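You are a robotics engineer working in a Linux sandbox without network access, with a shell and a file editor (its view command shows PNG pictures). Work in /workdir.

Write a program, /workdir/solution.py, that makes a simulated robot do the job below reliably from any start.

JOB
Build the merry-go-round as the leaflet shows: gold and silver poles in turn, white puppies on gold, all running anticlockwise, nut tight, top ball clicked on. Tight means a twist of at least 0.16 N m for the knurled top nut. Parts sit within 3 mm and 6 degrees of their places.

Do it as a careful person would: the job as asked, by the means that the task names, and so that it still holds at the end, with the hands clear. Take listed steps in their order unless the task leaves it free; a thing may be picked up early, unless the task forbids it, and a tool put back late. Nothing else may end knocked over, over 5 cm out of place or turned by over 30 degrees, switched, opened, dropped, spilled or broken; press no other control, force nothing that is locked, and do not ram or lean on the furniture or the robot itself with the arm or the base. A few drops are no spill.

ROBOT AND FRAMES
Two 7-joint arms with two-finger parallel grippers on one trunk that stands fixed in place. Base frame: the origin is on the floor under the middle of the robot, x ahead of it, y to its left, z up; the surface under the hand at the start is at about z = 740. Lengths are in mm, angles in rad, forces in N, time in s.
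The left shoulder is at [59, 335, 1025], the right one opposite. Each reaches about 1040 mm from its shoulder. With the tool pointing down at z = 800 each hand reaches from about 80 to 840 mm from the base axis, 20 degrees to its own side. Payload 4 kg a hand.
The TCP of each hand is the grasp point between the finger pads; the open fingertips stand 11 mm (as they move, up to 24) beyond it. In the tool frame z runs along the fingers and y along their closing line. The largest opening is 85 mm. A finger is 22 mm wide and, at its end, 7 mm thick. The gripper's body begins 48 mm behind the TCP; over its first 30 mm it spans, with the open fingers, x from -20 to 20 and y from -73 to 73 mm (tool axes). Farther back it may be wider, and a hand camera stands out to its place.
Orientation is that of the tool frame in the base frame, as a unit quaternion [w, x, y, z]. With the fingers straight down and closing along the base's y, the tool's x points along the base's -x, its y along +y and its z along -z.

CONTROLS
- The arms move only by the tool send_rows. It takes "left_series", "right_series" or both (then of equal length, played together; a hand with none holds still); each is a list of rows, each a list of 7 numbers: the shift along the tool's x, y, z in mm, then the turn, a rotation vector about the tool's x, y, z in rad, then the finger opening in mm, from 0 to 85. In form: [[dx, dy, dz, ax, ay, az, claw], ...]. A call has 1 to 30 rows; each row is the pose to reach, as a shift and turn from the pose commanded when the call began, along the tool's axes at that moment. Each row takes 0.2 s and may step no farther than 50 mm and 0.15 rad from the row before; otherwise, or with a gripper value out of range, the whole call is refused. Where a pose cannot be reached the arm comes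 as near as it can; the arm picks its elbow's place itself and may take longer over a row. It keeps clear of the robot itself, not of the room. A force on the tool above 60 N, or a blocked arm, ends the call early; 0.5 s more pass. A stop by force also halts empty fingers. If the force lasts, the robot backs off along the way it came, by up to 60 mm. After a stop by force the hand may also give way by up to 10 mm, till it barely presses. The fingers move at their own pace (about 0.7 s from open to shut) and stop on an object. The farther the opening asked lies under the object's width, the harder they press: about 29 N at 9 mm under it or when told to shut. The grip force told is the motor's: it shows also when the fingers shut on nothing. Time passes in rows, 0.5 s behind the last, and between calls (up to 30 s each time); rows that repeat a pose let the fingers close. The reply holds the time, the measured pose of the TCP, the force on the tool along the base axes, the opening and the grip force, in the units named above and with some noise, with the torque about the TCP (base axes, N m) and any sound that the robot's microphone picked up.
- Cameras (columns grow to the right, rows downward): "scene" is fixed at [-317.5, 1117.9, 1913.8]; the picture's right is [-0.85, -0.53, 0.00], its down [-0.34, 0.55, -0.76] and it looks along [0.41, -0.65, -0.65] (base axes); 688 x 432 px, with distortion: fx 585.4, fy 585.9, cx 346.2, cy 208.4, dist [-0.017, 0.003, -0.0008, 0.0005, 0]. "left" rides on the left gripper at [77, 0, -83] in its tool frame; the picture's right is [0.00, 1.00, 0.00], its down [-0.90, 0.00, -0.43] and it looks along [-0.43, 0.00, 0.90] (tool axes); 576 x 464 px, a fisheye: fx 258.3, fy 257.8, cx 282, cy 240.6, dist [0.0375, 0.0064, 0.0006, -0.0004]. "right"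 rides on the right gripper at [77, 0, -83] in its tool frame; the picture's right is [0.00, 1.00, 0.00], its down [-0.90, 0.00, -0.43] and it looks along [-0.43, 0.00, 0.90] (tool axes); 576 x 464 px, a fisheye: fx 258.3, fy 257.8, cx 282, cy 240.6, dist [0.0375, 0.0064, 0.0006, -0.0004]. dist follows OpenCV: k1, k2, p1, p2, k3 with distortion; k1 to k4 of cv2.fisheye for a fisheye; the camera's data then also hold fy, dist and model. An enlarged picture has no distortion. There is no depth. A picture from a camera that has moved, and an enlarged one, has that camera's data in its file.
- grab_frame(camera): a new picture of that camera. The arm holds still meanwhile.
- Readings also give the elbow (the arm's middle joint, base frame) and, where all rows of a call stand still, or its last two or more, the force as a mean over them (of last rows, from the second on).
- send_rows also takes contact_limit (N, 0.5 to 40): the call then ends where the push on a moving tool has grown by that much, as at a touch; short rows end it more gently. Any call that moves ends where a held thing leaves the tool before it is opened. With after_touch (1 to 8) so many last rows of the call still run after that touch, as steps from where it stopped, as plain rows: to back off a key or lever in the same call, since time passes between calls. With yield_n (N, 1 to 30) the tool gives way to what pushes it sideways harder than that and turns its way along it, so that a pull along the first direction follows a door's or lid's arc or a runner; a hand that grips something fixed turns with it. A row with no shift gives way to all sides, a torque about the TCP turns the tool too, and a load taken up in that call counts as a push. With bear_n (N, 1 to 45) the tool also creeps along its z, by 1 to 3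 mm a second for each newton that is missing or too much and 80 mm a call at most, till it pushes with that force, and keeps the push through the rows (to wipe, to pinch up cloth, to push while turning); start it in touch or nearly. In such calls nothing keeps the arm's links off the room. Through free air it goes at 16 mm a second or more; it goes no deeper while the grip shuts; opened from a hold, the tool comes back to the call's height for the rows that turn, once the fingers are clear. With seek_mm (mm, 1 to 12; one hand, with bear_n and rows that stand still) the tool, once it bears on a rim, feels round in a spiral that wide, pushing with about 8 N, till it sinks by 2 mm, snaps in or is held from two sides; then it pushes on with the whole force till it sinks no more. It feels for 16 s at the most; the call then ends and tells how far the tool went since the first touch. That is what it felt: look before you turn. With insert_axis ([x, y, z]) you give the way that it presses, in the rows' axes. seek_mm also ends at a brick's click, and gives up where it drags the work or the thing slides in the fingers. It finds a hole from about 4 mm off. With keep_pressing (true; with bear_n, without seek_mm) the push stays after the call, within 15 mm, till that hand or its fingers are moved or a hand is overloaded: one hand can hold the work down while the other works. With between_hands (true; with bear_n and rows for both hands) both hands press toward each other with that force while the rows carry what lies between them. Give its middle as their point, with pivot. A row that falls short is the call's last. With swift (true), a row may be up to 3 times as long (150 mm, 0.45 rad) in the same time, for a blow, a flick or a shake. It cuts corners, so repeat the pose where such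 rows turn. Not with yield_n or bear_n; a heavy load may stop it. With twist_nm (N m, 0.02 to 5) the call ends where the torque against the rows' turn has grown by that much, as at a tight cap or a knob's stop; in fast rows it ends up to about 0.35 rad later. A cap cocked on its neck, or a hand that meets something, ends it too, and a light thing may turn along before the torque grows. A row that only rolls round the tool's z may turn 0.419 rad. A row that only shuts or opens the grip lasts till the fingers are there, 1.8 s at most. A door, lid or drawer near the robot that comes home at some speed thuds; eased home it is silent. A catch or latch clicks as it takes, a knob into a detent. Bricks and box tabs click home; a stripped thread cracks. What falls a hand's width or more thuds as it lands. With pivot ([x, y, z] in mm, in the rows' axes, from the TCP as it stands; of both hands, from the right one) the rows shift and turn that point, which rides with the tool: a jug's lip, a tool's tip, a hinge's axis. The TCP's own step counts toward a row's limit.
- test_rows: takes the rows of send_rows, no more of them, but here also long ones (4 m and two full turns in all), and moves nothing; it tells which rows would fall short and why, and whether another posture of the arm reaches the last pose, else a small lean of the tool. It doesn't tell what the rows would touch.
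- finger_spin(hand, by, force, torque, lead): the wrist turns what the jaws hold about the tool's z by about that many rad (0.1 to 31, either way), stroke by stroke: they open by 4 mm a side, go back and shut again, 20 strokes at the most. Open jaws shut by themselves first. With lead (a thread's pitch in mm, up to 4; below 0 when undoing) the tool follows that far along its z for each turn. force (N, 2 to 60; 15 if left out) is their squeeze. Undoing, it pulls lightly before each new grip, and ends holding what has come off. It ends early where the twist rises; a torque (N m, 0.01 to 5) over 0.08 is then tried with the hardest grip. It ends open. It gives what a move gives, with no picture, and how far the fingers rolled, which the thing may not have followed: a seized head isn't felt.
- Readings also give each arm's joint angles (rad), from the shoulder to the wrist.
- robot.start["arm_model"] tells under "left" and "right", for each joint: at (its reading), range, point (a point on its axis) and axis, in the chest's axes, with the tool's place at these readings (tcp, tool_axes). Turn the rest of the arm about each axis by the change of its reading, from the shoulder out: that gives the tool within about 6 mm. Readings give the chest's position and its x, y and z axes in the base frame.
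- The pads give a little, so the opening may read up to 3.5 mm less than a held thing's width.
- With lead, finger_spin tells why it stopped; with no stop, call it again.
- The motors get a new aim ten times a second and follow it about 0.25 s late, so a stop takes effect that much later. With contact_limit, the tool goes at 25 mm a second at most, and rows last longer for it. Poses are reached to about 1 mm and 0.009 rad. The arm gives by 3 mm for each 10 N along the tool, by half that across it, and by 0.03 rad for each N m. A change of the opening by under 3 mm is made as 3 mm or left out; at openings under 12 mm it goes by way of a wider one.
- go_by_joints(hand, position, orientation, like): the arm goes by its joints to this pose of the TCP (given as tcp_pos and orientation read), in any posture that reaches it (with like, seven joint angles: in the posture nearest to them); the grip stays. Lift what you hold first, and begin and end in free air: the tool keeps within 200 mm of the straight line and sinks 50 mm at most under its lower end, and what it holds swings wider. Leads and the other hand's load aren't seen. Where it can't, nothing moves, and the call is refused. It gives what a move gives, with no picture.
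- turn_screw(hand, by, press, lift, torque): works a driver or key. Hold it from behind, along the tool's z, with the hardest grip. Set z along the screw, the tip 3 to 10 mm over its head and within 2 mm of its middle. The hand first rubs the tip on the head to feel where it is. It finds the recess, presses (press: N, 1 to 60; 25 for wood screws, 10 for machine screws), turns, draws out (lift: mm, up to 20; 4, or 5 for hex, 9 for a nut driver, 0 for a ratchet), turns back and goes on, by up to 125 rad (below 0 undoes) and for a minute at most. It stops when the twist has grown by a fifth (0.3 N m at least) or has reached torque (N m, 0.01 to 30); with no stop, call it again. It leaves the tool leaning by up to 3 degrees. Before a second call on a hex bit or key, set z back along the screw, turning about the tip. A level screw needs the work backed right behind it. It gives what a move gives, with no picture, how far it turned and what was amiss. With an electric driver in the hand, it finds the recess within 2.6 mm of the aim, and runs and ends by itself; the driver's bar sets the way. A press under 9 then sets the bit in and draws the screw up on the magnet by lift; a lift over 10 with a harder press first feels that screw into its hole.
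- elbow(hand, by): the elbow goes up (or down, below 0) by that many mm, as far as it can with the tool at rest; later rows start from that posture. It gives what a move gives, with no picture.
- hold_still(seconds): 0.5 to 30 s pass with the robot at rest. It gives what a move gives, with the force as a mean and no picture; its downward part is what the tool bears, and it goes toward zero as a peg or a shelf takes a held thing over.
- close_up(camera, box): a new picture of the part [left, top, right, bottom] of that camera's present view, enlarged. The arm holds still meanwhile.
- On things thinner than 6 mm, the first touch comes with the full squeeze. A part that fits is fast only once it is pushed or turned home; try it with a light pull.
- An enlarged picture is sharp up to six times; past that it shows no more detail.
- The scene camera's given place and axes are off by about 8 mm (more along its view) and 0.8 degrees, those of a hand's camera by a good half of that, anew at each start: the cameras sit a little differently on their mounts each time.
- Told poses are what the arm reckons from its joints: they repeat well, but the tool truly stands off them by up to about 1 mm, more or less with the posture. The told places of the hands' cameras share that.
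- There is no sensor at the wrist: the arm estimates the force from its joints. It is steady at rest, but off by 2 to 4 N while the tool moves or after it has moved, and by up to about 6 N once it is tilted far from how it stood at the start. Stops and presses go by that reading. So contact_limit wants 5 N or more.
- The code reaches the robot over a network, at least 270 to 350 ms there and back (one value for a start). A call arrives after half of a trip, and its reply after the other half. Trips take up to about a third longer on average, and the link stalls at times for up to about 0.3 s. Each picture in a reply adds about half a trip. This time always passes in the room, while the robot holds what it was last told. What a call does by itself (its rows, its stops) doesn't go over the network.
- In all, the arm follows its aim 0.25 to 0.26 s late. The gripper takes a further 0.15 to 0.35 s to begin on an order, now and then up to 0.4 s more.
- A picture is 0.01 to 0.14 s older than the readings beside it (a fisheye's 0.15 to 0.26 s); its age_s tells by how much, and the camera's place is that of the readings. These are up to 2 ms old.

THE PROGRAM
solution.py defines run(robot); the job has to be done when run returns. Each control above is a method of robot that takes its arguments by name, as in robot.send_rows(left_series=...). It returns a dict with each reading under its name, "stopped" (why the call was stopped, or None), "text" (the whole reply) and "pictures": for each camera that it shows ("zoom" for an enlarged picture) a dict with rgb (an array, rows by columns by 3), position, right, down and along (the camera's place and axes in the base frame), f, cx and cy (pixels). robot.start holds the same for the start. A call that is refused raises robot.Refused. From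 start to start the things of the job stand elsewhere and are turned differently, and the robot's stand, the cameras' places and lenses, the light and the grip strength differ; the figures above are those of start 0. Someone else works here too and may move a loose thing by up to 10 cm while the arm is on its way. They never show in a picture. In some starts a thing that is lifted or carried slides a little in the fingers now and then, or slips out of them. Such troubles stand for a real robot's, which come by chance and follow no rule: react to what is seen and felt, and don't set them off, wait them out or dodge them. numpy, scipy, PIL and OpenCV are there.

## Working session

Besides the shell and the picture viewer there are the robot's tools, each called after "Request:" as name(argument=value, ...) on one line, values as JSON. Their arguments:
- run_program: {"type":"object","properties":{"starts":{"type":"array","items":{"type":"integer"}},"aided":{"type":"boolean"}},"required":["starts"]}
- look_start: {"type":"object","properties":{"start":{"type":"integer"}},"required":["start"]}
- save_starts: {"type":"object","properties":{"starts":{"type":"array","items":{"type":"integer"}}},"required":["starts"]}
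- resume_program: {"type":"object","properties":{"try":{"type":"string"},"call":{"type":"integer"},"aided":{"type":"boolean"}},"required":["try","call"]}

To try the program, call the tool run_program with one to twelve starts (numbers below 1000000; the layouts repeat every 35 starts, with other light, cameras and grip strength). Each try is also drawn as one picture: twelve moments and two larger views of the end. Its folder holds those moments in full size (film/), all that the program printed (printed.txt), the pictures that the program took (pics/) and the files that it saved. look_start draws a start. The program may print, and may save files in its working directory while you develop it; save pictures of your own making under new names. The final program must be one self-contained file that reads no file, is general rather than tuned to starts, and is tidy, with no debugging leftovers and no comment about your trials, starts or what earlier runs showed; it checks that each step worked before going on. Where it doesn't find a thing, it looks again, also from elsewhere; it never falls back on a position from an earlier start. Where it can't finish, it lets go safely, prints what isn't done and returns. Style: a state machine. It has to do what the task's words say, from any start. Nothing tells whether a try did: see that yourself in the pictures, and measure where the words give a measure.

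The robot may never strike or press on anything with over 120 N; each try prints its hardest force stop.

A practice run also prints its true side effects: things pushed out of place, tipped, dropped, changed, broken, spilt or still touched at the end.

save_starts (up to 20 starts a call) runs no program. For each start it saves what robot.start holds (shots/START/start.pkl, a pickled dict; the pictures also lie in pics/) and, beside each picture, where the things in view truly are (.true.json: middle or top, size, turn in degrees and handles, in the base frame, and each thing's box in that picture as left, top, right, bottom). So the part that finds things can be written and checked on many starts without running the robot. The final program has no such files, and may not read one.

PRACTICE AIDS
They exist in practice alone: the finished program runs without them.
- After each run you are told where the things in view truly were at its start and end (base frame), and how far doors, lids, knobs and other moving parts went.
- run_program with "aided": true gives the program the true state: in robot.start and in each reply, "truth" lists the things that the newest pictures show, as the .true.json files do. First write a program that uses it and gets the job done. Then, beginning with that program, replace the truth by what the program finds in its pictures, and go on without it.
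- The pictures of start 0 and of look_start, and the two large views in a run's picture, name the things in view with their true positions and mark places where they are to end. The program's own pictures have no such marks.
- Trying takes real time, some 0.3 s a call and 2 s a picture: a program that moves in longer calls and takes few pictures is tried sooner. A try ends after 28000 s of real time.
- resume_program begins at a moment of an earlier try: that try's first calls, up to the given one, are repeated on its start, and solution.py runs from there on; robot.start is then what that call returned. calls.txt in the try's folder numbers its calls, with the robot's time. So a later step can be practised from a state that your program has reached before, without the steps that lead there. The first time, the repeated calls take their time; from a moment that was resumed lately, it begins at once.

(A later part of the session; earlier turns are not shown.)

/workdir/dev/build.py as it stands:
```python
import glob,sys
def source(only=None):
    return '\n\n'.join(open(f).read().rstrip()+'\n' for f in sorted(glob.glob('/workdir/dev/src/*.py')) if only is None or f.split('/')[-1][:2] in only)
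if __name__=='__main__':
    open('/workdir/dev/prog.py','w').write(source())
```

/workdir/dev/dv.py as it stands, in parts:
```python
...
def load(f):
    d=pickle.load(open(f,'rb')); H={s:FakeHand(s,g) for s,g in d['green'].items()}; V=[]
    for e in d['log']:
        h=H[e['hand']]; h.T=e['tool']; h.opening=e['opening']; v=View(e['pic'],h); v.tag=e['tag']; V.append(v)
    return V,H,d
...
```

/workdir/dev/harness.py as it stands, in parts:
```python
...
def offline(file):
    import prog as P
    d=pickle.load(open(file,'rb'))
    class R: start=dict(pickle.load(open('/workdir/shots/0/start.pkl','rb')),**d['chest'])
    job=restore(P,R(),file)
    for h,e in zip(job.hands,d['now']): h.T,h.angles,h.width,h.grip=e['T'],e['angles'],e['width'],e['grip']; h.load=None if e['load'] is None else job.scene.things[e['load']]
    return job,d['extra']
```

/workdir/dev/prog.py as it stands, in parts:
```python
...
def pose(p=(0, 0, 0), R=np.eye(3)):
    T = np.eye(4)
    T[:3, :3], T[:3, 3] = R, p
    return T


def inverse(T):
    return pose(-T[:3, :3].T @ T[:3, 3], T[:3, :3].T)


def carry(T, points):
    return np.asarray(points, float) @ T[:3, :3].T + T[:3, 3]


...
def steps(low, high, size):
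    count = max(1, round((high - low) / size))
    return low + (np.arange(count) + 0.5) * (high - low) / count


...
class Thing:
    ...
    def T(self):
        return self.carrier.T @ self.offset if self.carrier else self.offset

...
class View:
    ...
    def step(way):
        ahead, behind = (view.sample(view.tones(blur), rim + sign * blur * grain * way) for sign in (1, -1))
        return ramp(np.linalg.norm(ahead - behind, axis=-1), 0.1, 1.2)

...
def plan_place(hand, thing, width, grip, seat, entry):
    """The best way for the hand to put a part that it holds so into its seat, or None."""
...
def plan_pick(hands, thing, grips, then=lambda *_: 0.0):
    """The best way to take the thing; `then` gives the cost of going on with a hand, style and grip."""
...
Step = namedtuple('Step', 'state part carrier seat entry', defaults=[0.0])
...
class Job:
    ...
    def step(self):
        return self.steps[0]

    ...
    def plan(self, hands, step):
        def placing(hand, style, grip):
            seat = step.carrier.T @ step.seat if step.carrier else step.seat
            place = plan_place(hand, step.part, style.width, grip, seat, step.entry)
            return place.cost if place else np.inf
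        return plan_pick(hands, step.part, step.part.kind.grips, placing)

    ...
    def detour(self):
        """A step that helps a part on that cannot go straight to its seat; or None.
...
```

```bash
cd /workdir; grep -n -B2 -A26 "def come_to" dev/src_v4/70_job.py; grep -n "PRESS_ON_BALL" dev/src_v4/*.py; sed -n 12,45p dev/src_v4/70_job.py; cat dev/src/30_vision.py
```

```text
482-        return self.straighten if self.crooked else self.review
483-
484:    def come_to(self, grips, shut=False):
485-        """Measures the part that sits on the top of the rod and brings the fingers to it."""
486-        part = self.part
487-        pick = plan_pick(self.hands, part, grips)
488-        if not pick:
489-            raise Stuck(f'the {part.kind.name} is out of reach')
490-        self.use(pick.hand)
491-        views = self.views_of(part, pick.tool)
492-        T, quality = best_of(located(views, part.shape, [shifted(part.T, -sunk * Z)], 4, [2, 2, 3, 0.01, 0.01, 0.001],
493-                                     self.scene.solids([part])) for sunk in (0, 4, 8))
494-        if quality < self.demand:
495-            raise self.missed(self.base)
496-        shift = carry(T, part.shape.middle) - part.middle
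497-        self.base.put(shifted(self.base.T, shift * [1, 1, 0]))
498-        part.shift_to(shifted(part.T, shift * Z))
499-        tool, self.hand.claw = shifted(pick.tool, shift), 0 if shut else pick.opening
500-        self.hand.travel(shifted(tool, 25 * Z), [tool])
501-        self.descend(tool)
502-
503-    def screw(self):
504-        """Turns the nut till the twist rises well over what counts as tight."""
505-        self.come_to(NUT.grips[:1])
506-        hand = self.hand
507-        for by, torque in TWISTS:
508-            stopped = hand.read(self.robot.finger_spin(hand=hand.side, by=by, lead=PITCH, torque=torque))['stopped']
509-            if stopped:
510-                break
dev/src_v4/20_parts.py:146:PRESS_ON_BALL = styles(0, 32 * Z, 0, -5, (0,))
dev/src_v4/70_job.py:521:            self.come_to(PRESS_ON_BALL, shut=True)
class Job:
    """The state machine. Each state is a method that returns the next state.

    survey -> calibrate -> take_stock -> next_step, which starts one of these until it comes to finish:
        choose -> aim -> inspect -> grasp -> insert -> release -> check -> done   (to build a part in)
        review <-> straighten, then done                                          (before the canopy)
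        screw -> check -> done                                                    (the nut)
        click -> check -> done                                                    (the ball)
    A state that gets stuck leads to recover -> search, and in the end to give_up.
    """

    def __init__(self, robot):
        self.robot, self.scene = robot, Scene()
        self.scene.hands = self.hands = [Hand(robot, side, self.scene) for side in ('left', 'right')]
        self.leaflet, self.pole_tray, self.puppy_tray, self.base, self.turntable, self.canopy = self.large = [
            Thing(kind) for kind in (LEAFLET, POLE_TRAY, PUPPY_TRAY, BASE, TURNTABLE, CANOPY)]
        ring, drum, spacer, ball, nut, bead = self.small = [Thing(kind) for kind in (RING, DRUM, SPACER, BALL, NUT, BEAD)]
        self.poles = [Thing(kind) for kind in (GOLD_POLE, SILVER_POLE) * 3]
        self.puppies = [Thing(kind) for kind in (WHITE_PUPPY, BROWN_PUPPY) * 3]
        self.scene.things = self.large + self.small + self.poles + self.puppies

        def on_rod(part, height, state=self.choose):
            return Step(state, part, self.base, pose(height * Z), ROD_TOP - height)

        poles = [Step(self.choose, pole, self.turntable, socket, 14) for pole, socket in zip(self.poles, SOCKETS)]
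        puppies = [Step(self.choose, puppy, pole, pose((collar - 7) * Z, turn(Z, np.pi / 2)), POLE_TOP - collar)
                   for puppy, pole, collar in zip(self.puppies, self.poles, (46, 26) * 3)]
        self.steps = [on_rod(ring, 24), on_rod(self.turntable, 33), on_rod(drum, 60), on_rod(spacer, 104),
                      *poles, *puppies[::2], *puppies[1::2], on_rod(self.turntable, 33, self.review),
                      on_rod(self.canopy, 128), on_rod(bead, 176), on_rod(nut, 201), on_rod(nut, 192.5, self.screw),
                      on_rod(ball, 206.5), on_rod(ball, 205, self.click)]
        self.hand, self.uncalibrated, self.views, self.crooked = self.hands[0], list(self.hands), [], []
        self.pick = self.place = self.origin = self.leaning = None
        self.setbacks = self.passes = self.rounds = 0
# ---------------------------------------------------------------- seeing

def chroma(rgb):
    """Redness, blueness and brightness, as logarithms."""
    red, green, blue = np.moveaxis(np.log(rgb.astype(np.float32) + 6), -1, 0)
    return np.stack([red - green, blue - green, green], -1)


def table_colour(rgb):
    """The chroma of the green cutting mat, against which all colours are judged."""
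    values = chroma(cv2.blur(rgb, (3, 3))).reshape(-1, 3)
    middle = np.array([-0.32, -0.15])
    for reach in (0.18, 0.1, 0.06):
        middle = np.median(values[np.linalg.norm(values[:, :2] - middle[:2], axis=1) < reach], axis=0)
    return middle


def ramp(values, nothing, full):
    return np.clip((values - nothing) / (full - nothing), 0, 1)


def pixels(picture, local):
    """Where points of the camera's frame lie in its picture."""
    side, depth = local[..., :2], local[..., 2:]
    if picture.get('model') == 'fisheye':
        radius = np.maximum(np.linalg.norm(side, axis=-1, keepdims=True), 1e-6)
        angle = np.arctan2(radius, depth)
        side = side / radius * angle * np.polyval([*picture['dist'][::-1], 1], angle ** 2)
    else:
        side = side / np.maximum(depth, 1e-3)
    return side * [picture['f'], picture.get('fy', picture['f'])] + [picture['cx'], picture['cy']]


def in_frame(picture, local, border=3):
    spot = pixels(picture, local)
    inside = (spot > border) & (spot < np.array(picture['rgb'].shape[1::-1]) - border)
    return inside.all(-1) & (unit(local)[..., 2] > 0.5)


class View:
    """A picture of a hand's camera, with the pose that the hand had."""

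    def __init__(self, picture, hand):
        self.picture, self.hand = picture, hand
        axes = orthonormal(np.column_stack([picture['right'], picture['down'], picture['along']]))
        self.tool = pose(hand.T[:3, 3], axes @ LENS[:3, :3].T)
        self.screens = hand.bodies(self.tool)
        self.blurs = {}

    @property
    def eye(self):
        return carry(self.tool, self.hand.lens[:3, 3])

    def local(self, points):
        return carry(inverse(self.tool @ self.hand.lens), points)

    def grain(self, point):
        """The size of a pixel at this point, in mm."""
        return np.linalg.norm(point - self.eye) / self.picture['f']

    def frames(self, points):
        return in_frame(self.picture, self.local(points))

    def sees(self, points, solids):
        seen = self.frames(points)
        for shape, T in self.screens + solids:
            if seen.any():
                back = inverse(T)
                seen[seen] = ~shape.hides(carry(back, points[seen]), carry(back, self.eye))
        return seen

    def sample(self, image, points):
        spot = pixels(self.picture, self.local(points)).astype(np.float32)
        return cv2.remap(image, spot[..., 0], spot[..., 1], cv2.INTER_LINEAR, borderMode=cv2.BORDER_REPLICATE)

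    def tones(self, blur):
        """The blurred picture on a scale where equal steps stand out equally."""
        blur = round(2 * blur) / 2
        if blur not in self.blurs:
            scale = 120 / np.exp(self.hand.green[2])
            self.blurs[blur] = cv2.GaussianBlur(np.sqrt(self.picture['rgb'].astype(np.float32) * np.float32(scale) + 8), (0, 0), blur)
        return self.blurs[blur]

    def noise(self):
        """The slope that the tones have where there is no edge."""
        tones = self.tones(1)
        return np.median(np.linalg.norm(tones[2::4, ::4] - tones[:-2:4, ::4], axis=2)) / 2

    def colours(self):
        """For each colour, how well each pixel matches it."""
        rgb = cv2.GaussianBlur(self.picture['rgb'], (0, 0), 0.6 if self.picture['f'] < 400 else 1.2)
        red, blue, light = np.moveaxis((chroma(rgb) - self.hand.green).astype(np.float32), -1, 0)
        maps = {RED: ramp(red, 0.75, 0.95) * ramp(blue + 0.2 * red, -0.12, 0.05),
                TEAL: ramp(blue - 0.35 * red, 0.06, 0.13) * ramp(red, 0.22, 0.1) * ramp(light, -0.9, -0.6),
                GOLD: np.maximum(ramp(blue + 0.75 * red, -0.05, -0.2) * ramp(blue, -0.25, -0.4),
                                 ramp(blue + 1.5 * red, 0.5, 0.38) * ramp(blue, -0.02, -0.1) * ramp(light, 0.3, 0.45)),
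                WHITE: ramp(red, 0.15, 0.24) * ramp(red, 0.58, 0.47) * ramp(blue, -0.12, -0.02) * ramp(light, 0.1, 0.35),
                BROWN: ramp(red - 0.5 * blue, 0.76, 0.9) * ramp(blue + 0.2 * red, 0.0, -0.1),
                WOOD: ramp(red, 0.36, 0.46) * ramp(red, 0.95, 0.8) * ramp(blue, -0.02, -0.1) * ramp(blue, -0.6, -0.45),
                GREEN: ramp(np.hypot(red, 1.5 * blue), 0.24, 0.14)}
        return maps | {colour + STRIPED: np.maximum(maps[colour], maps[WHITE]) for colour in (RED, TEAL)}

    def unexplained(self, colour, solids):
        """Where the picture shows this colour and none of the known things accounts for it."""
        known = np.zeros(self.picture['rgb'].shape[:2], np.uint8)
        for shape, T in solids:
            own = shape.colours % STRIPED == colour % STRIPED
            if colour == WHITE or colour >= STRIPED:
                own |= (shape.colours == WHITE) | (shape.colours >= STRIPED) | (shape is SILVER_POLE.shape)
            points = carry(T, shape.skin[own, 0])
            points = points[in_frame(self.picture, self.local(points), -20)]
            reach = int(np.clip(shape.radius / 30, 2, 8) / self.grain(T[:3, 3]) + 1.5)
            for spot in pixels(self.picture, self.local(points)).round().astype(int).tolist():
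                cv2.circle(known, spot, reach, 1, -1)
        return self.colours[colour] * (1 - known)

    def contour(self, shape, T, solids, most):
        """The edge points of a shape that this view shows, in the shape's frame."""
        points, across, outer = shape.contour(carry(inverse(T), self.eye), most, lambda points: self.frames(carry(T, points)))
        seen = self.sees(carry(T, points), solids)
        return points[seen], across[seen], outer[seen]

    def edges(self, points, across, reach):
        """How far along `across` the nearest clear edge lies from each point, and how clear it is."""
        grain = self.grain(points.mean(0))
        reach = max(reach, 1.5 * grain)
        steps = np.linspace(-1.5 * reach, 1.5 * reach, 2 * int(min(3 * reach / grain, 40)) + 3)
        blur = max(1.0, (steps[1] - steps[0]) / grain)
        tones = self.sample(self.tones(blur), points[:, None] + steps[:, None] * across[:, None])
        slope = np.linalg.norm(np.gradient(tones, axis=1), axis=2) * blur * grain / (steps[1] - steps[0])
        left, middle, right = slope[:, :-2], slope[:, 1:-1], slope[:, 2:]
        merit = np.where((middle >= left) & (middle > right), np.sqrt(middle) * np.exp(-0.5 * (steps[1:-1] / reach) ** 2), 0)
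        best = np.arange(len(points)), merit.argmax(1)
        nudge = (left[best] - right[best]) / (2 * (left[best] - 2 * middle[best] + right[best]) - 1e-9)
        return (steps[1:-1][best[1]] + np.clip(nudge, -1, 1) * (steps[1] - steps[0]),
                ramp(middle[best] - 3 * self.noise, 0, 0.22) * (merit[best] > 0))


def likeness(view, shape, T, shifts, solids, pace):
    """How much the view looks like the shape at each of these shifts from T, and how much of it is in view."""
    eye = carry(inverse(T), view.eye)
    inside, colours, share = shape.face(eye, 90, lambda points: view.frames(carry(T, points)))
    seen = view.sees(carry(T, inside), solids)
    share *= seen.sum() / max(len(seen), 1)
    rim, across, outer = view.contour(shape, T, solids, 90) if share > 0.1 else ([], [], [])
    if len(rim) < 12:
        return np.zeros(len(shifts)), 0.0
    inside, colours = carry(T, inside[seen])[None] + shifts[:, None], colours[seen]
    rim, across = carry(T, rim)[None] + shifts[:, None], across @ T[:3, :3].T
    grain = view.grain(T[:3, 3])
    blur = max(1.0, 0.5 * pace / grain)

    def step(way):
        ahead, behind = (view.sample(view.tones(blur), rim + sign * blur * grain * way) for sign in (1, -1))
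        return ramp(np.linalg.norm(ahead - behind, axis=-1), 0.1, 1.2)

    def match(colour):
        def mean(colour_map):
            return view.sample(view.colours[colour_map], inside[:, colours == colour]).mean(1)
        if colour < STRIPED:
            return mean(colour)
        return ramp(mean(colour), 0, 0.7) * ramp(mean(colour - STRIPED), -0.03, 0.1) * ramp(mean(WHITE), -0.02, 0.2)

    sharp = (step(across) - 0.7 * step(np.cross(across, unit(view.eye - T[:3, 3])))).mean(1)
    tints = [(match(colour), np.sqrt(count)) for colour, count in Counter(colours).items() if colour != PLAIN and count > 2]
    if not tints:
        return 2 * sharp * (1 - view.sample(view.colours[GOLD], inside).mean(1)), share
    tint = np.exp(np.average([np.log(share + 0.03) for share, _ in tints], 0, [weight for _, weight in tints]))
    main = Counter(colours[colours != PLAIN]).most_common(1)[0][0]
    spill = 0.0
    if outer.any():
        spill = view.sample(view.colours[main], rim[:, outer] + (2.5 * grain + 0.6 * pace) * across[outer]).mean(1)
    return tint * (1 - 0.8 * spill) ** 2 * (0.5 + np.maximum(sharp, 0)), share


def scan(views, shape, starts, reach, pace, solids):
    """The likeliest pose among level shifts of the given poses, with its likeness."""
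    steps = np.arange(-round(reach / pace), round(reach / pace) + 1) * pace
    shifts = np.array([(x, y, 0.0) for x in steps for y in steps])
    best = (-1.0, starts[0])
    for T in starts:
        scores, shares = zip(*[likeness(view, shape, T, shifts, solids, pace) for view in views])
        total = np.array(shares) @ np.array(scores) / max(sum(shares), 0.6)
        if total.max() > best[0]:
            best = (float(total.max()), shifted(T, shifts[total.argmax()]))
    return best


def robust_step(rows, gaps, weights, scale, stiffness, pull):
    """The step that closes the gaps best, heeding outliers ever less, against springs to the start."""
    step = np.zeros(rows.shape[1])
    for k in range(8):
        heed = weights / (1 + ((gaps - rows @ step) / (0.15 + 0.3 * scale * 0.7 ** k)) ** 2)
        step = np.linalg.solve(rows.T @ (rows * heed[:, None]) + np.diag(stiffness), rows.T @ (heed * gaps) - stiffness * pull)
    return step


def narrowing(reach, least):
    return [*np.geomspace(max(reach, least), least, 2 + int(3 * np.log(max(reach / least, 1)))), least]


Fit = namedtuple('Fit', 'T quality')
FAIR, GOOD, SURE = 0.5, 0.75, 0.9


def share_found(across, gap, clear, grain):
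    """The share of a shape's edges that the picture shows; edges of a rare direction count for more."""
    alike = ((across @ across.T) ** 8).mean(1)
    return float(np.average((clear > 0.1) & (np.abs(gap) < 0.3 + grain), weights=1 / (alike + 0.08)))


def fit(views, shape, T, doubt, solids, reach=2.5, axes=np.eye(3), pivot=None):
    """Lays the shape's edges on those of the pictures.

    `doubt` tells how far T may be off along and about the three axes. The quality is the share of
    edges that were found, in the view that fits worst.
    """
    pivot = shape.middle if pivot is None else pivot
    stiffness, moved = 1 / np.array([*doubt, 0.2]) ** 2, np.zeros(7)
    for k, scale in enumerate(narrowing(reach, 0.5)):
        if k % 3 == 0:
            contours = [(view, *view.contour(shape, T, solids, 320)[:2]) for view in views]
            contours = [contour for contour in contours if len(contour[1]) > 25]
            if not contours:
                return Fit(T, 0.0)
        centre, rows, gaps, weights, found = carry(T, pivot), [], [], [], []
        for view, points, across in contours:
            points, across = carry(T, points), across @ T[:3, :3].T
            gap, clear = view.edges(points, across, scale)
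            grain = view.grain(centre)
            rows.append(np.c_[across @ axes, np.cross(points - centre, across) @ axes, np.ones(len(gap))])
            gaps.append(gap - moved[6])
            weights.append(clear * 25 / (0.1 + grain) ** 2 / max(len(gap), 150))
            found.append((across, gap, clear, grain))
        step = robust_step(np.vstack(rows), np.concatenate(gaps), np.concatenate(weights), scale, stiffness, moved)
        moved += step
        swing = turn(axes @ step[3:6], 1)
        T = pose(centre + axes @ step[:3] - swing @ centre, swing) @ T
    return Fit(T, min(share_found(*edges) for edges in found))


def calibrate(views, shape, T, solids):
    """Corrects the place of the hand's camera from views from all sides of one thing, whose height is known."""
    hand = views[0].hand
    stiffness = 1 / np.array([50, 50, 0.01, 0.3] + [10] * 3 + [0.03] * 3 + [0.3, 1]) ** 2
    apparent = []
    for view in views:
        rough = scan([view], shape, [T], 15, 1.5, solids)[1]
        rough = scan([view], shape, [rough], 3, 1, solids)[1]
        apparent.append(fit([view], shape, rough, [3, 3, 3, 0.01, 0.01, 0.03], solids).T)
    for scale in (1.5, 2, 1.5, 1, 0.7, 0.5, 0.5):
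        rows, gaps, weights, found = [], [], [], []
        for view, seeming in zip(views, apparent):
            local, across, _ = view.contour(shape, seeming, solids, 320)
            if len(local) < 40:
                return Fit(T, 0.0)
            points, across = carry(seeming, local), across @ seeming[:3, :3].T
            gap, clear = view.edges(points, across, scale)
            camera, grain = (view.tool @ hand.lens)[:3, :3], view.grain(T[:3, 3])
            rows.append(np.c_[across, np.cross(points - T[:3, 3], across)[:, 2], -across @ camera,
                              -np.cross(points - view.eye, across) @ camera, np.ones(len(gap)), np.full(len(gap), grain)])
            gaps.append(gap + ((points - carry(T, local)) * across).sum(1))
            weights.append(clear)
            found.append(share_found(across, gap, clear, grain))
        step = robust_step(np.vstack(rows), np.concatenate(gaps), np.concatenate(weights),
                           scale if apparent[0] is T else 30, stiffness, 0)
        T = pose(T[:3, 3] + step[:3], turn(Z, step[3]) @ T[:3, :3])
        hand.lens = hand.lens @ pose(step[4:7], turn(step[7:10], 1))
        apparent = [T] * len(views)
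    return Fit(T, float(min(found)))
```

```bash
cd /workdir; ls runs | tail -12; cat solution.py; cat dev/sl.py; cat dev/t27.py; cat dev/ed.py; ls runs/028_4* | head -30
```

```text
026_start3
026_start4
026_start6
026_start8
026_start9
027_start8
028_start12
028_start16
028_start2
028_start4
028_start6
028_start9
import sys; sys.path.insert(0,'/workdir/dev')
import harness, numpy as np
def run(robot):
    def setup(P,job):
        job.steps=job.steps[-1:]
        f=P.Hand.press_home
        def g(h):
            z0,f0=h.T[2,3],h.force[2]; r=f(h); out=[(r,round(h.T[2,3]-z0,1),round(h.force[2]-f0,1))]
            for k in range(14):
                if h.force[2]-f0>46: break
                h.send([h.row(P.shifted(h.T,-1.2*P.Z))]*2); out.append((round(h.T[2,3]-z0,1),round(h.force[2]-f0,1)))
            print('press',round(np.degrees(P.angle_between(h.T[:3,2],-P.Z))),*out); return r
        P.Hand.press_home=g
    harness.go(robot,setup=setup)
"""short log: one line per step"""
import sys,re
for f in sys.argv[1:]:
    print('=====',f); line=''
    for l in open(f+'/log.txt'):
        l=l.rstrip()
        m=re.match(r'\[(\d+) t=(\d+) real=(\d+)\] (\w+) ?(.*)',l)
        if m:
            if m[4] in('next_step','survey'): print(line); line=f'[{m[1]} {m[2]}s] {m[5]}:'
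            elif m[4] in('recover','search','set_down','give_up','screw','click','review','straighten'): line+=f' <{m[4]}@{m[1]}>'
            continue
        m=re.match(r'\s+(\w+)#(\d+) q=([\d.]+) at \[.*?\] d=\[(.*?)\] rot=\[(.*?)\] lean=(\S*)',l)
        if m:
            d=[float(x) for x in m[4].split()]; n=sum(x*x for x in d)**.5
            line+=f' {m[1][0]}{m[2]}:{m[3][1:] if m[3][0]=="0" else "1"}'+(f'/{n:.1f}' if n>0.9 else ''); continue
        m=re.match(r'\s+pick (\w+) tilt (\S+) yaw (\S+) open (\S+)',l)
        if m: line+=f' ({m[1][0].upper()} t{m[2]} y{m[3]})'; continue
        m=re.match(r'\s+call (\d+) (\w+) stopped=(.*)',l)
        if m:
            t=m[3]; k='touch' if 'changed by as much' in t else 'LOST' if 'left the tool' in t else t[:150]
            z=re.search(r'p=\[.*?, .*?, (.*?)\]',t); line+=f' {{{m[1]} {k} z{z[1] if z else ""}}}'; continue
        if 'REFUSED' in l: line+=' REF'; continue
        line+='\n    '+l.strip()[:420]+'\n   '
    print(line)
import sys,harness,numpy as np
from prog import *
np.set_printoptions(precision=2,suppress=True,linewidth=170)
for f in sys.argv[1:]:
    job,x=harness.offline(f); h=[h for h in job.hands if h.side==x['side']][0]; goal,then=x['goal'],x['then']
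    o=job.hands[h is job.hands[0]]
    print(f,h.side,'load',h.load and h.load.kind.name,'at',h.T[:3,3],'z',h.T[:3,2],'q',h.angles,'room',h.room(h.T),'other',o.T[:3,3])
    a,s=h.arm.posture([goal,*then],h.angles); print('  goal',goal[:3,3],goal[:3,2],a,s,h.room(goal))
    tried=None
    for start,end in zip(h.gates(h.T),h.gates(goal,then)):
        if tried==(start[2,3],end[2,3]): continue
        tried=start[2,3],end[2,3]
        last=h.arm.posture([end,goal,*then],h.angles)[0]; first=h.arm.nearest(start,h.angles)
        info=''
        if first is not None:
            count=int(np.abs(last-first).max()/0.06)+2; path=[h.arm.forward(q) for q in np.linspace(first,last,count)]; places=np.array([T[:3,3] for T,_ in path])
            info=f'dev {np.linalg.norm(places-np.linspace(places[0],places[-1],count),axis=1).max():.0f} sink {min(places[0,2],places[-1,2])-places[:,2].min():.0f} room {min(h.room(T,j) for T,j in path):.0f}'
        print('  ',start[:3,3],round(h.room(start)),end[:3,3],round(h.room(end)),first,last,info)
def edit(f,*pairs):
    s=open('/workdir/dev/src/'+f).read()
    for a,b in pairs:
        assert s.count(a)==1,(f,a,s.count(a))
        s=s.replace(a,b)
    open('/workdir/dev/src/'+f,'w').write(s)
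def between(f,start,end,new):
    s=open('/workdir/dev/src/'+f).read(); assert s.count(start)==1,(start,s.count(start)); i=s.index(start); j=s.index(end,i+1) if end else len(s)
    open('/workdir/dev/src/'+f,'w').write(s[:i]+new+s[j:])ls: cannot access 'runs/028_4*': No such file or directory
```

```bash
cd /workdir; python3 dev/sl.py runs/028_start4 runs/028_start9 runs/028_start16 2>&1 | cut -c1-700 | head -70; grep -h "snap" runs/02[0-7]*/log.txt | cut -c1-150 | head -20
```

```text
===== runs/028_start4

[0 0s] top ball:
    calibrate 8 q 0.91 [562.2   9.8 740. ] [-0.08 -2.2  -4.68] [-0.6  -0.04  0.  ]
   
    calibrate 8 q 0.9 [561.7  10.5 740. ] [-3.8  -1.35 -1.6 ] [ 0.1  -0.02 -0.15]
   
    [('leaflet', [802, 83, 874]), ('pole tray', [535, -239, 759]), ('puppy tray', [535, 261, 759]), ('base', [562, 11, 850]), ('turntable', [593, 259, 772]), ('canopy', [591, -221, 782]), ('bearing ring', [419, -253, 762]), ('drum', [422, -65, 763]), ('spacer', [419, -207, 774]), ('top ball', [543, -416, 753]), ('nut', [478, -398, 746]), ('bead', [429, -381, 748])]
   
[74 144s] top ball: l1:.84/1.1 m2:.98 (R t25 y-22) f3:.98
    travel stuck the right arm has no free way stuck_97.pkl
   
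    !! insert: the right arm has no free way
    <recover@97>
    travel stuck the right arm has no free way stuck_97.pkl
   
    !! aim: the right arm has no free way
    <recover@97> <search@97>
    moved: []
   
    travel stuck the right arm has no free way stuck_117.pkl
   
    !! aim: the right arm has no free way
    <recover@117>
    travel stuck the right arm has no free way stuck_117.pkl
   
    !! aim: the right arm has no free way
    <recover@117> <search@117>
    moved: []
   
    travel stuck the right arm has no free way stuck_137.pkl
   
    !! aim: the right arm has no free way
    <recover@137>
    travel stuck the right arm has no free way stuck_137.pkl
   
    !! aim: the right arm has no free way
    <recover@137> <search@137>
    moved: []
   
    travel stuck the right arm has no free way stuck_151.pkl
   
    !! aim: the right arm has no free way
    <recover@151>
    travel stuck the right arm has no free way stuck_151.pkl
   
    !! aim: the right arm has no free way
    <recover@151> <search@151>
    moved: []
   
    travel stuck the right arm has no free way stuck_171.pkl
   
    !! aim: the right arm has no free way
    <recover@171> <give_up@171>
    !! Not done: top ball (choose)
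    {173 touch z767.3}
===== runs/028_start9

[0 0s] top ball:
    calibrate 8 q 0.89 [426.6 -62.3 740. ] [ 1.6  -2.8  -2.41] [ 0.13  0.06 -0.4 ]
   
    calibrate 8 q 0.9 [426.1 -62.3 740. ] [ 5.24  1.44 -9.49] [-0.19 -0.42  0.48]
   
    [('leaflet', [660, -43, 876]), ('pole tray', [385, -290, 759]), ('puppy tray', [398, 217, 759]), ('base', [427, -62, 850]), ('turntable', [456, 225, 771]), ('canopy', [441, -272, 782]), ('bearing ring', [270, -304, 763]), ('drum', [265, -122, 763]), ('spacer', [269, -257, 775]), ('top ball', [283, -398, 771]), ('nut', [468, -426, 746]), ('bead', [269, -348, 766])]
   
[74 166s] top ball: m1:.96
[82 204s] top ball: m2:.95
[88 211s] top ball:
    !! choose: the top ball cannot be gripped
    <recover@88> <search@88>
   call 1056 send_rows stopped=None {'heard': 'snap'}  right: F=[-2.2, -0.4, 16.6] w=24.4 p=[594.6, 35.3, 967.9]
down 12.0 tcp [594.6  35.3 967.9] F [-2.2 -0.4 16.6] w 24.4 [] {'stopped': None, 't': 2323.3, 'heard': 'snap'}
   call 1120 send_rows stopped=None {'heard': 'snap'}  right: F=[-0.6, -1.0, 10.1] w=0.0 p=[581.0, -22.2, 1000.4]
   call 895 send_rows stopped=None {'heard': 'snap'}  right: F=[-3.3, -0.4, 8.7] w=0.0 p=[496.5, -43.0, 1000.3]
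   call 909 send_rows stopped=None {'heard': 'snap'}  left: F=[-0.5, -0.1, 18.6] w=0.0 p=[335.3, 63.8, 1000.6]
   call 1037 send_rows stopped=None {'heard': 'snap'}  left: F=[-0.6, 1.5, 9.4] w=0.0 p=[396.4, 9.3, 1001.3]
   call 1094 send_rows stopped=None {'heard': 'snap'}  left: F=[-4.0, 1.0, 20.2] w=0.0 p=[453.5, 71.1, 1000.5]
```

```bash
cd /workdir; sed -n 1,200p runs/028_start4/calls.txt | cut -c1-220 | sed -n 75,100p; ls runs/028_start4
```

```text
75 166.5 s go_by_joints
76 167.9 s send_rows
77 172.3 s go_by_joints
78 173.8 s send_rows
79 174.1 s close_up
80 174.5 s test_rows
81 176.6 s send_rows
82 176.9 s close_up
83 181.0 s go_by_joints
84 184.4 s go_by_joints
85 185.9 s send_rows
86 186.3 s close_up
87 191.5 s go_by_joints
88 193.0 s send_rows
89 193.3 s close_up
90 194.5 s test_rows
91 196.3 s send_rows
92 196.6 s close_up
93 199.4 s send_rows
94 201.0 s send_rows
95 202.7 s send_rows
96 204.7 s send_rows
97 208.7 s send_rows
98 213.5 s go_by_joints
99 215.0 s send_rows
100 215.3 s grab_frame
calls.txt
ck_74.pkl
film
film.png
fits
log.txt
pics
pre_117.pkl
pre_137.pkl
pre_151.pkl
pre_97.pkl
printed.txt
solution.py
stuck_117.pkl
stuck_137.pkl
stuck_151.pkl
stuck_171.pkl
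stuck_97.pkl
views_115.pkl
views_135.pkl
views_149.pkl
views_169.pkl
views_74.pkl
```

```bash
cd /workdir/dev; python3 build.py; python3 t27.py ../runs/028_start4/stuck_97.pkl | head -12; python3 - <<'E'
import pickle,numpy as np
d=pickle.load(open('/workdir/shots/0/start.pkl','rb'))
print(np.round(d['arm_model']['right']['range'],2).tolist())
E
tail -n +12 ../runs/028_start4/log.txt | head -20 | cut -c1-250; python3 sl.py ../runs/028_start16 | cut -c1-400 | head -24
```

```text
../runs/028_start4/stuck_97.pkl right load top ball at [ 531.9 -411.6 1048.9] z [ 0.4  -0.15 -0.91] q [ 1.    0.35  1.46  1.83  2.68 -0.86  0.21] room 30 other [ 300.9  460.2 1085.6]
  goal [516.84 -75.63 901.26] [-0.32  0.92 -0.24] [-0.34  1.14 -0.54  1.44 -0.77  1.3   2.34] 1.1373776165668534 30
   [ 531.9 -411.6 1048.9] 30 [516.84 -75.63 901.26] 30 None [-0.34  1.14 -0.54  1.44 -0.77  1.3   2.34] 
   [ 531.9 -411.6 1048.9] 30 [516.84 -75.63 930.  ] 30 None [-0.35  1.09 -0.56  1.44 -0.78  1.31  2.3 ] 
   [ 531.9 -411.6 1048.9] 30 [516.84 -75.63 960.  ] 30 None [-0.35  1.04 -0.58  1.45 -0.79  1.33  2.25] 
   [ 531.9 -411.6 1048.9] 30 [516.84 -75.63 990.  ] 30 None [-0.36  0.99 -0.6   1.44 -0.79  1.36  2.21] 
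   [ 531.9 -411.6 1048.9] 30 [ 516.84  -75.63 1020.  ] 30 None [-0.37  0.94 -0.61  1.43 -0.8   1.39  2.15] 
   [ 531.9 -411.6 1050. ] 30 [ 516.84  -75.63 1050.  ] 30 None [-0.38  0.9  -0.63  1.41 -0.81  1.41  2.1 ] 
   [ 531.9 -411.6 1080. ] 30 [ 516.84  -75.63 1080.  ] 30 None [-0.39  0.86 -0.65  1.38 -0.82  1.44  2.04] 
   [ 531.9 -411.6 1110. ] 30 [ 516.84  -75.63 1110.  ] 30 None [-0.39  0.82 -0.67  1.35 -0.83  1.48  1.98] 
   [ 531.9 -411.6 1140. ] 30 [ 516.84  -75.63 1140.  ] 30 None [-0.39  0.78 -0.68  1.31 -0.84  1.51  1.92] 
   [ 531.9 -411.6 1170. ] 30 [ 516.84  -75.63 1170.  ] 30 None [-0.39  0.75 -0.69  1.26 -0.85  1.55  1.86] 
[[-3.05, 3.05], [-2.2, 2.2], [-3.05, 3.05], [0.03, 2.53], [-3.05, 3.05], [-2.04, 2.04], [-3.05, 3.05]]
[82 t=177 real=188] inspect top ball
   meas#2 q=0.98 at [ 542.4 -416.6  752.7] d=[-0.1 -0.4 -0.1] rot=[0.8 0.4 6.8] lean=101.3
[89 t=193 real=202] grasp top ball
   pick right tilt 25 yaw -22 open 39 cost 0.59
   fit#3 q=0.98 at [ 542.5 -416.6  752.8] d=[0.1 0.1 0. ] rot=[ 0.  0. -0.] lean=101.3
[96 t=205 real=211] insert top ball
   travel stuck the right arm has no free way stuck_97.pkl
  !! insert: the right arm has no free way
[97 t=209 real=215] recover top ball
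[97 t=209 real=215] aim top ball
   travel stuck the right arm has no free way stuck_97.pkl
  !! aim: the right arm has no free way
[97 t=209 real=216] recover top ball
[97 t=209 real=216] search top ball
    moved: []
[115 t=233 real=243] aim top ball
   travel stuck the right arm has no free way stuck_117.pkl
  !! aim: the right arm has no free way
[117 t=241 real=249] recover top ball
[117 t=241 real=249] aim top ball
===== ../runs/028_start16

[0 0s] top ball:
    calibrate 8 q 0.87 [395.7   8.3 740. ] [-2.83  1.19 -3.98] [ 0.2  -0.23  0.27]
   
    calibrate 8 q 0.8 [395.9   8.7 740. ] [ 0.58 -2.78  2.11] [ 0.1   0.04 -0.25]
   
    [('leaflet', [663, 111, 876]), ('pole tray', [386, -240, 759]), ('puppy tray', [388, 242, 760]), ('base', [397, 9, 850]), ('turntable', [445, 242, 772]), ('canopy', [442, -222, 782]), ('bearing ring', [270, -254, 763]), ('drum', [213, -104, 763]), ('spacer', [269, -207, 775]), ('top ball', [264, -380, 752]), ('nut', [319, -397, 747]), ('bead', [272, -320, 766])]
   
[74 167s] top ball: m1:.97/1.2
[83 215s] top ball: m2:.97 (R t31 y-80) f3:1 h4:.97
[106 259s] top ball: m5:.94/11.8 (R t23 y-79) f6:.98 h7:.94
[127 291s] top ball: m8:.93/1.1 (R t31 y-90) f9:1 h10:.96
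[148 321s] top ball: m11:.95/4.4 (R t20 y-87) f12:1 h13:.95
[169 352s] top ball: m14:.93/6.6 (R t31 y-97) f15:.99 h16:.96
[190 382s] top ball: m17:.98/6.6 (R t19 y-83) f18:1 h19:.98
[211 413s] top ball: m20:.97/4.5 (R t21 y-86) f21:1 h22:.99
[232 443s] top ball: m23:.97/1.2 (R t20 y-90) f24:1 h25:.98
[253 474s] top ball: m26:.95/3.8 (R t19 y-93) f27:1 h28:.96
[274 504s] top ball: m29:.96/10.6 (R t21 y-80) f30:1 h31:.97
[295 536s] top ball: m32:.96 (R t31 y-91) f33:1 h34:.95
[316 566s] top ball: m35:.91/2.6 (R t20 y-88) f36:1 h37:.98
[337 596s] top ball: m38:.94/5.8 (R t20 y-86) f39:.98 h40:.98
[358 627s] top ball: m41:.95/3.1 (R t31 y-93) f42:1 h43:.94/2.2
```

```bash
cd /workdir/dev; ls ../runs/028_start16/ck_* | head -4; cat > t28.py <<'E'
import sys,harness,numpy as np,time
from prog import *
np.set_printoptions(precision=2,suppress=True,linewidth=170)
job,x=harness.offline(sys.argv[1]); job.steps=job.steps[-1:] if job.steps else [Step(job.choose,job.small[3],job.base,pose(205*Z),9)]
ball=job.part; print(ball.middle, ball.T[:3,2], job.base.T[:3,3])
for style in ball.kind.grips:
    tilt=np.degrees(np.arctan2(style.grip[0,2],-style.grip[2,2]))
    for hand in job.hands:
        pl=plan_place(hand,ball,style.width,style.grip,job.seat,job.step.entry)
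        pk=plan_pick([hand],ball,[style])
        print(round(tilt),style.cost,hand.side,'place',pl and round(pl.cost,1),'pick',pk and round(pk.cost,1))
t=time.time(); print(job.plan(job.hands,job.step)); a=job.detour(); print(a and a.seat, time.time()-t)
E
python3 t28.py ../runs/028_start16/ck_106.pkl; python3 t28.py ../runs/028_start9/ck_82.pkl
```

```text
../runs/028_start16/ck_106.pkl
../runs/028_start16/ck_127.pkl
../runs/028_start16/ck_148.pkl
../runs/028_start16/ck_169.pkl
[ 660.   -220.    752.86] [ 0.98  0.   -0.21] [396.69   9.24 740.24]
0 0.0 left place 0.5 pick None
0 0.0 right place 0.5 pick None
76 0.15 left place 0.6 pick None
76 0.15 right place 0.4 pick None
-76 0.3 left place 0.8 pick None
-76 0.3 right place 0.8 pick None
-38 0.0 left place 0.7 pick None
-38 0.0 right place 0.8 pick None
-57 0.15 left place 0.8 pick None
-57 0.15 right place 0.8 pick None
38 2.0 left place 0.2 pick None
38 2.0 right place 0.3 pick None
57 2.15 left place 0.4 pick None
57 2.15 right place 0.3 pick None
0 4.0 left place None pick None
0 4.0 right place None pick 4.0
0 6.0 left place None pick None
0 6.0 right place None pick None
0 4.0 left place None pick None
0 4.0 right place None pick 4.8
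0 6.0 left place None pick None
0 6.0 right place None pick None
None
[[  -0.21    0.      0.98  644.33]
 [   0.      1.      0.   -220.  ]
 [  -0.98    0.     -0.21  756.2 ]
 [   0.      0.      0.      1.  ]] 2.5552477836608887
[ 283.99 -397.72  770.54] [-0.14  0.97 -0.21] [426.7  -61.87 740.08]
0 0.0 left place 0.9 pick None
0 0.0 right place 0.4 pick None
76 0.15 left place 0.5 pick None
76 0.15 right place 0.8 pick None
-76 0.3 left place 0.8 pick None
-76 0.3 right place 0.9 pick None
-38 0.0 left place 0.5 pick None
-38 0.0 right place 0.6 pick None
-57 0.15 left place 0.9 pick None
-57 0.15 right place 0.9 pick None
38 2.0 left place 0.3 pick None
38 2.0 right place 0.5 pick None
57 2.15 left place 0.3 pick None
57 2.15 right place 0.6 pick None
0 4.0 left place None pick None
0 4.0 right place None pick None
0 6.0 left place None pick None
0 6.0 right place None pick None
0 4.0 left place None pick None
0 4.0 right place None pick None
0 6.0 left place None pick None
0 6.0 right place None pick None
None
None 1.2842779159545898
```

```bash
cd /workdir/dev; cat >> t28.py <<'E'
for t in job.poles+[job.canopy]+[s for s in job.small if s is not ball]: t.put(None)
print('cleared')
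for style in ball.kind.grips:
    tilt=np.degrees(np.arctan2(style.grip[0,2],-style.grip[2,2]))
    print(round(tilt),[ (pk:=plan_pick([hand],ball,[style])) and round(pk.cost,1) for hand in job.hands],end='; ')
print(carry(inverse(job.pole_tray.T),ball.middle), inverse(job.pole_tray.T)[:3,:3]@ball.T[:3,2])
E
python3 t28.py ../runs/028_start9/ck_82.pkl | tail -2; python3 t28.py ../runs/028_start16/ck_74.pkl | tail -2;python3 t28.py ../runs/028_start16/ck_83.pkl | tail -2; cat t22.py
```

```text
cleared
0 [None, None]; 76 [None, None]; -76 [None, None]; -38 [None, None]; -57 [None, None]; 38 [None, None]; 57 [None, None]; 0 [None, np.float64(4.1)]; 0 [None, None]; 0 [None, np.float64(4.3)]; 0 [None, None]; [-100.18 -108.16   30.45] [-0.14  0.97 -0.21]
cleared
0 [None, None]; 76 [None, None]; -76 [None, None]; -38 [None, None]; -57 [None, None]; 38 [None, None]; 57 [None, None]; 0 [None, None]; 0 [None, None]; 0 [None, None]; 0 [None, None]; [-121.22 -140.06   11.81] [0.91 0.33 0.23]
cleared
0 [None, None]; 76 [None, None]; -76 [None, None]; -38 [None, None]; -57 [None, None]; 38 [None, None]; 57 [None, None]; 0 [None, np.float64(4.0)]; 0 [None, None]; 0 [None, np.float64(4.4)]; 0 [None, None]; [-121.48 -139.55   12.91] [ 0.96  0.17 -0.21]
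"""offline: survey views -> stock -> plan of all steps. t22.py run [part names]"""
from dv import *
import harness,prog as P,glob,os
np.set_printoptions(precision=1,suppress=True,linewidth=170)
def job_of(run):
    f=sorted(glob.glob(f'/workdir/runs/{run}/views_*.pkl'),key=lambda f:int(f.split('_')[-1][:-4]))[0]
    V,H,d=load(f); n=int(run.split('start')[1])%35
    for s in H: H[s].lens=d['lens'][s]
    class R: start=pickle.load(open(f'/workdir/shots/{n}/start.pkl','rb'))
    job=Job(R()); job.views=V; c=f'/tmp/stock_{run}.pkl'; th=job.scene.things
    for h in job.hands:
        T=pose([300,h.arm.side*460,1085],tool_axes(0)); h.T=T; h.angles=h.arm.posture([T])[0]
    if os.path.exists(c) and not os.environ.get('FRESH'):
        job.scene.table,L=pickle.load(open(c,'rb'))
        for t,(k,o) in zip(th,L): t.carrier=None if k is None else th[k]; t.offset=o
        return job,d
    job.look_round=lambda:None
    for h in job.hands: h.glide=lambda *a,**k:None
    job.survey(); job.take_stock()
    pickle.dump((job.scene.table,[(None if t.carrier is None else th.index(t.carrier),t.offset) for t in th]),open(c,'wb'))
    return job,d
if __name__=='__main__':
  for run in sys.argv[1:]:
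    job,d=job_of(run); print('==',run,[(t.kind.name,None if t.T is None else (t.middle.round().astype(int).tolist(),round(np.degrees(angle_between(t.T[:3,2],Z))))) for t in job.small]); line=''
    while job.steps:
        if job.step.state!=job.choose: job.steps.pop(0); continue
        t=time.time(); part=job.part; job.passes=0
        try: job.choose()
        except Stuck as e: line+=f' !!{e}'; part.put(job.seat,job.step.carrier); job.steps.pop(0); continue
        if not job.pick: line+=f' !!{part.kind.name}'; part.put(job.seat,job.step.carrier); job.steps.pop(0); continue
        p=job.pick; part=job.part; line+=f" {part.kind.name.split()[-1][:4]}{'' if job.step.carrier else '*'}:{p.hand.side[0]}{p.cost:.1f}"+(f'({time.time()-t:.0f}s)' if time.time()-t>4 else '')
        part.put(job.seat,job.step.carrier); job.steps.pop(0)
    print(line,flush=True)
```

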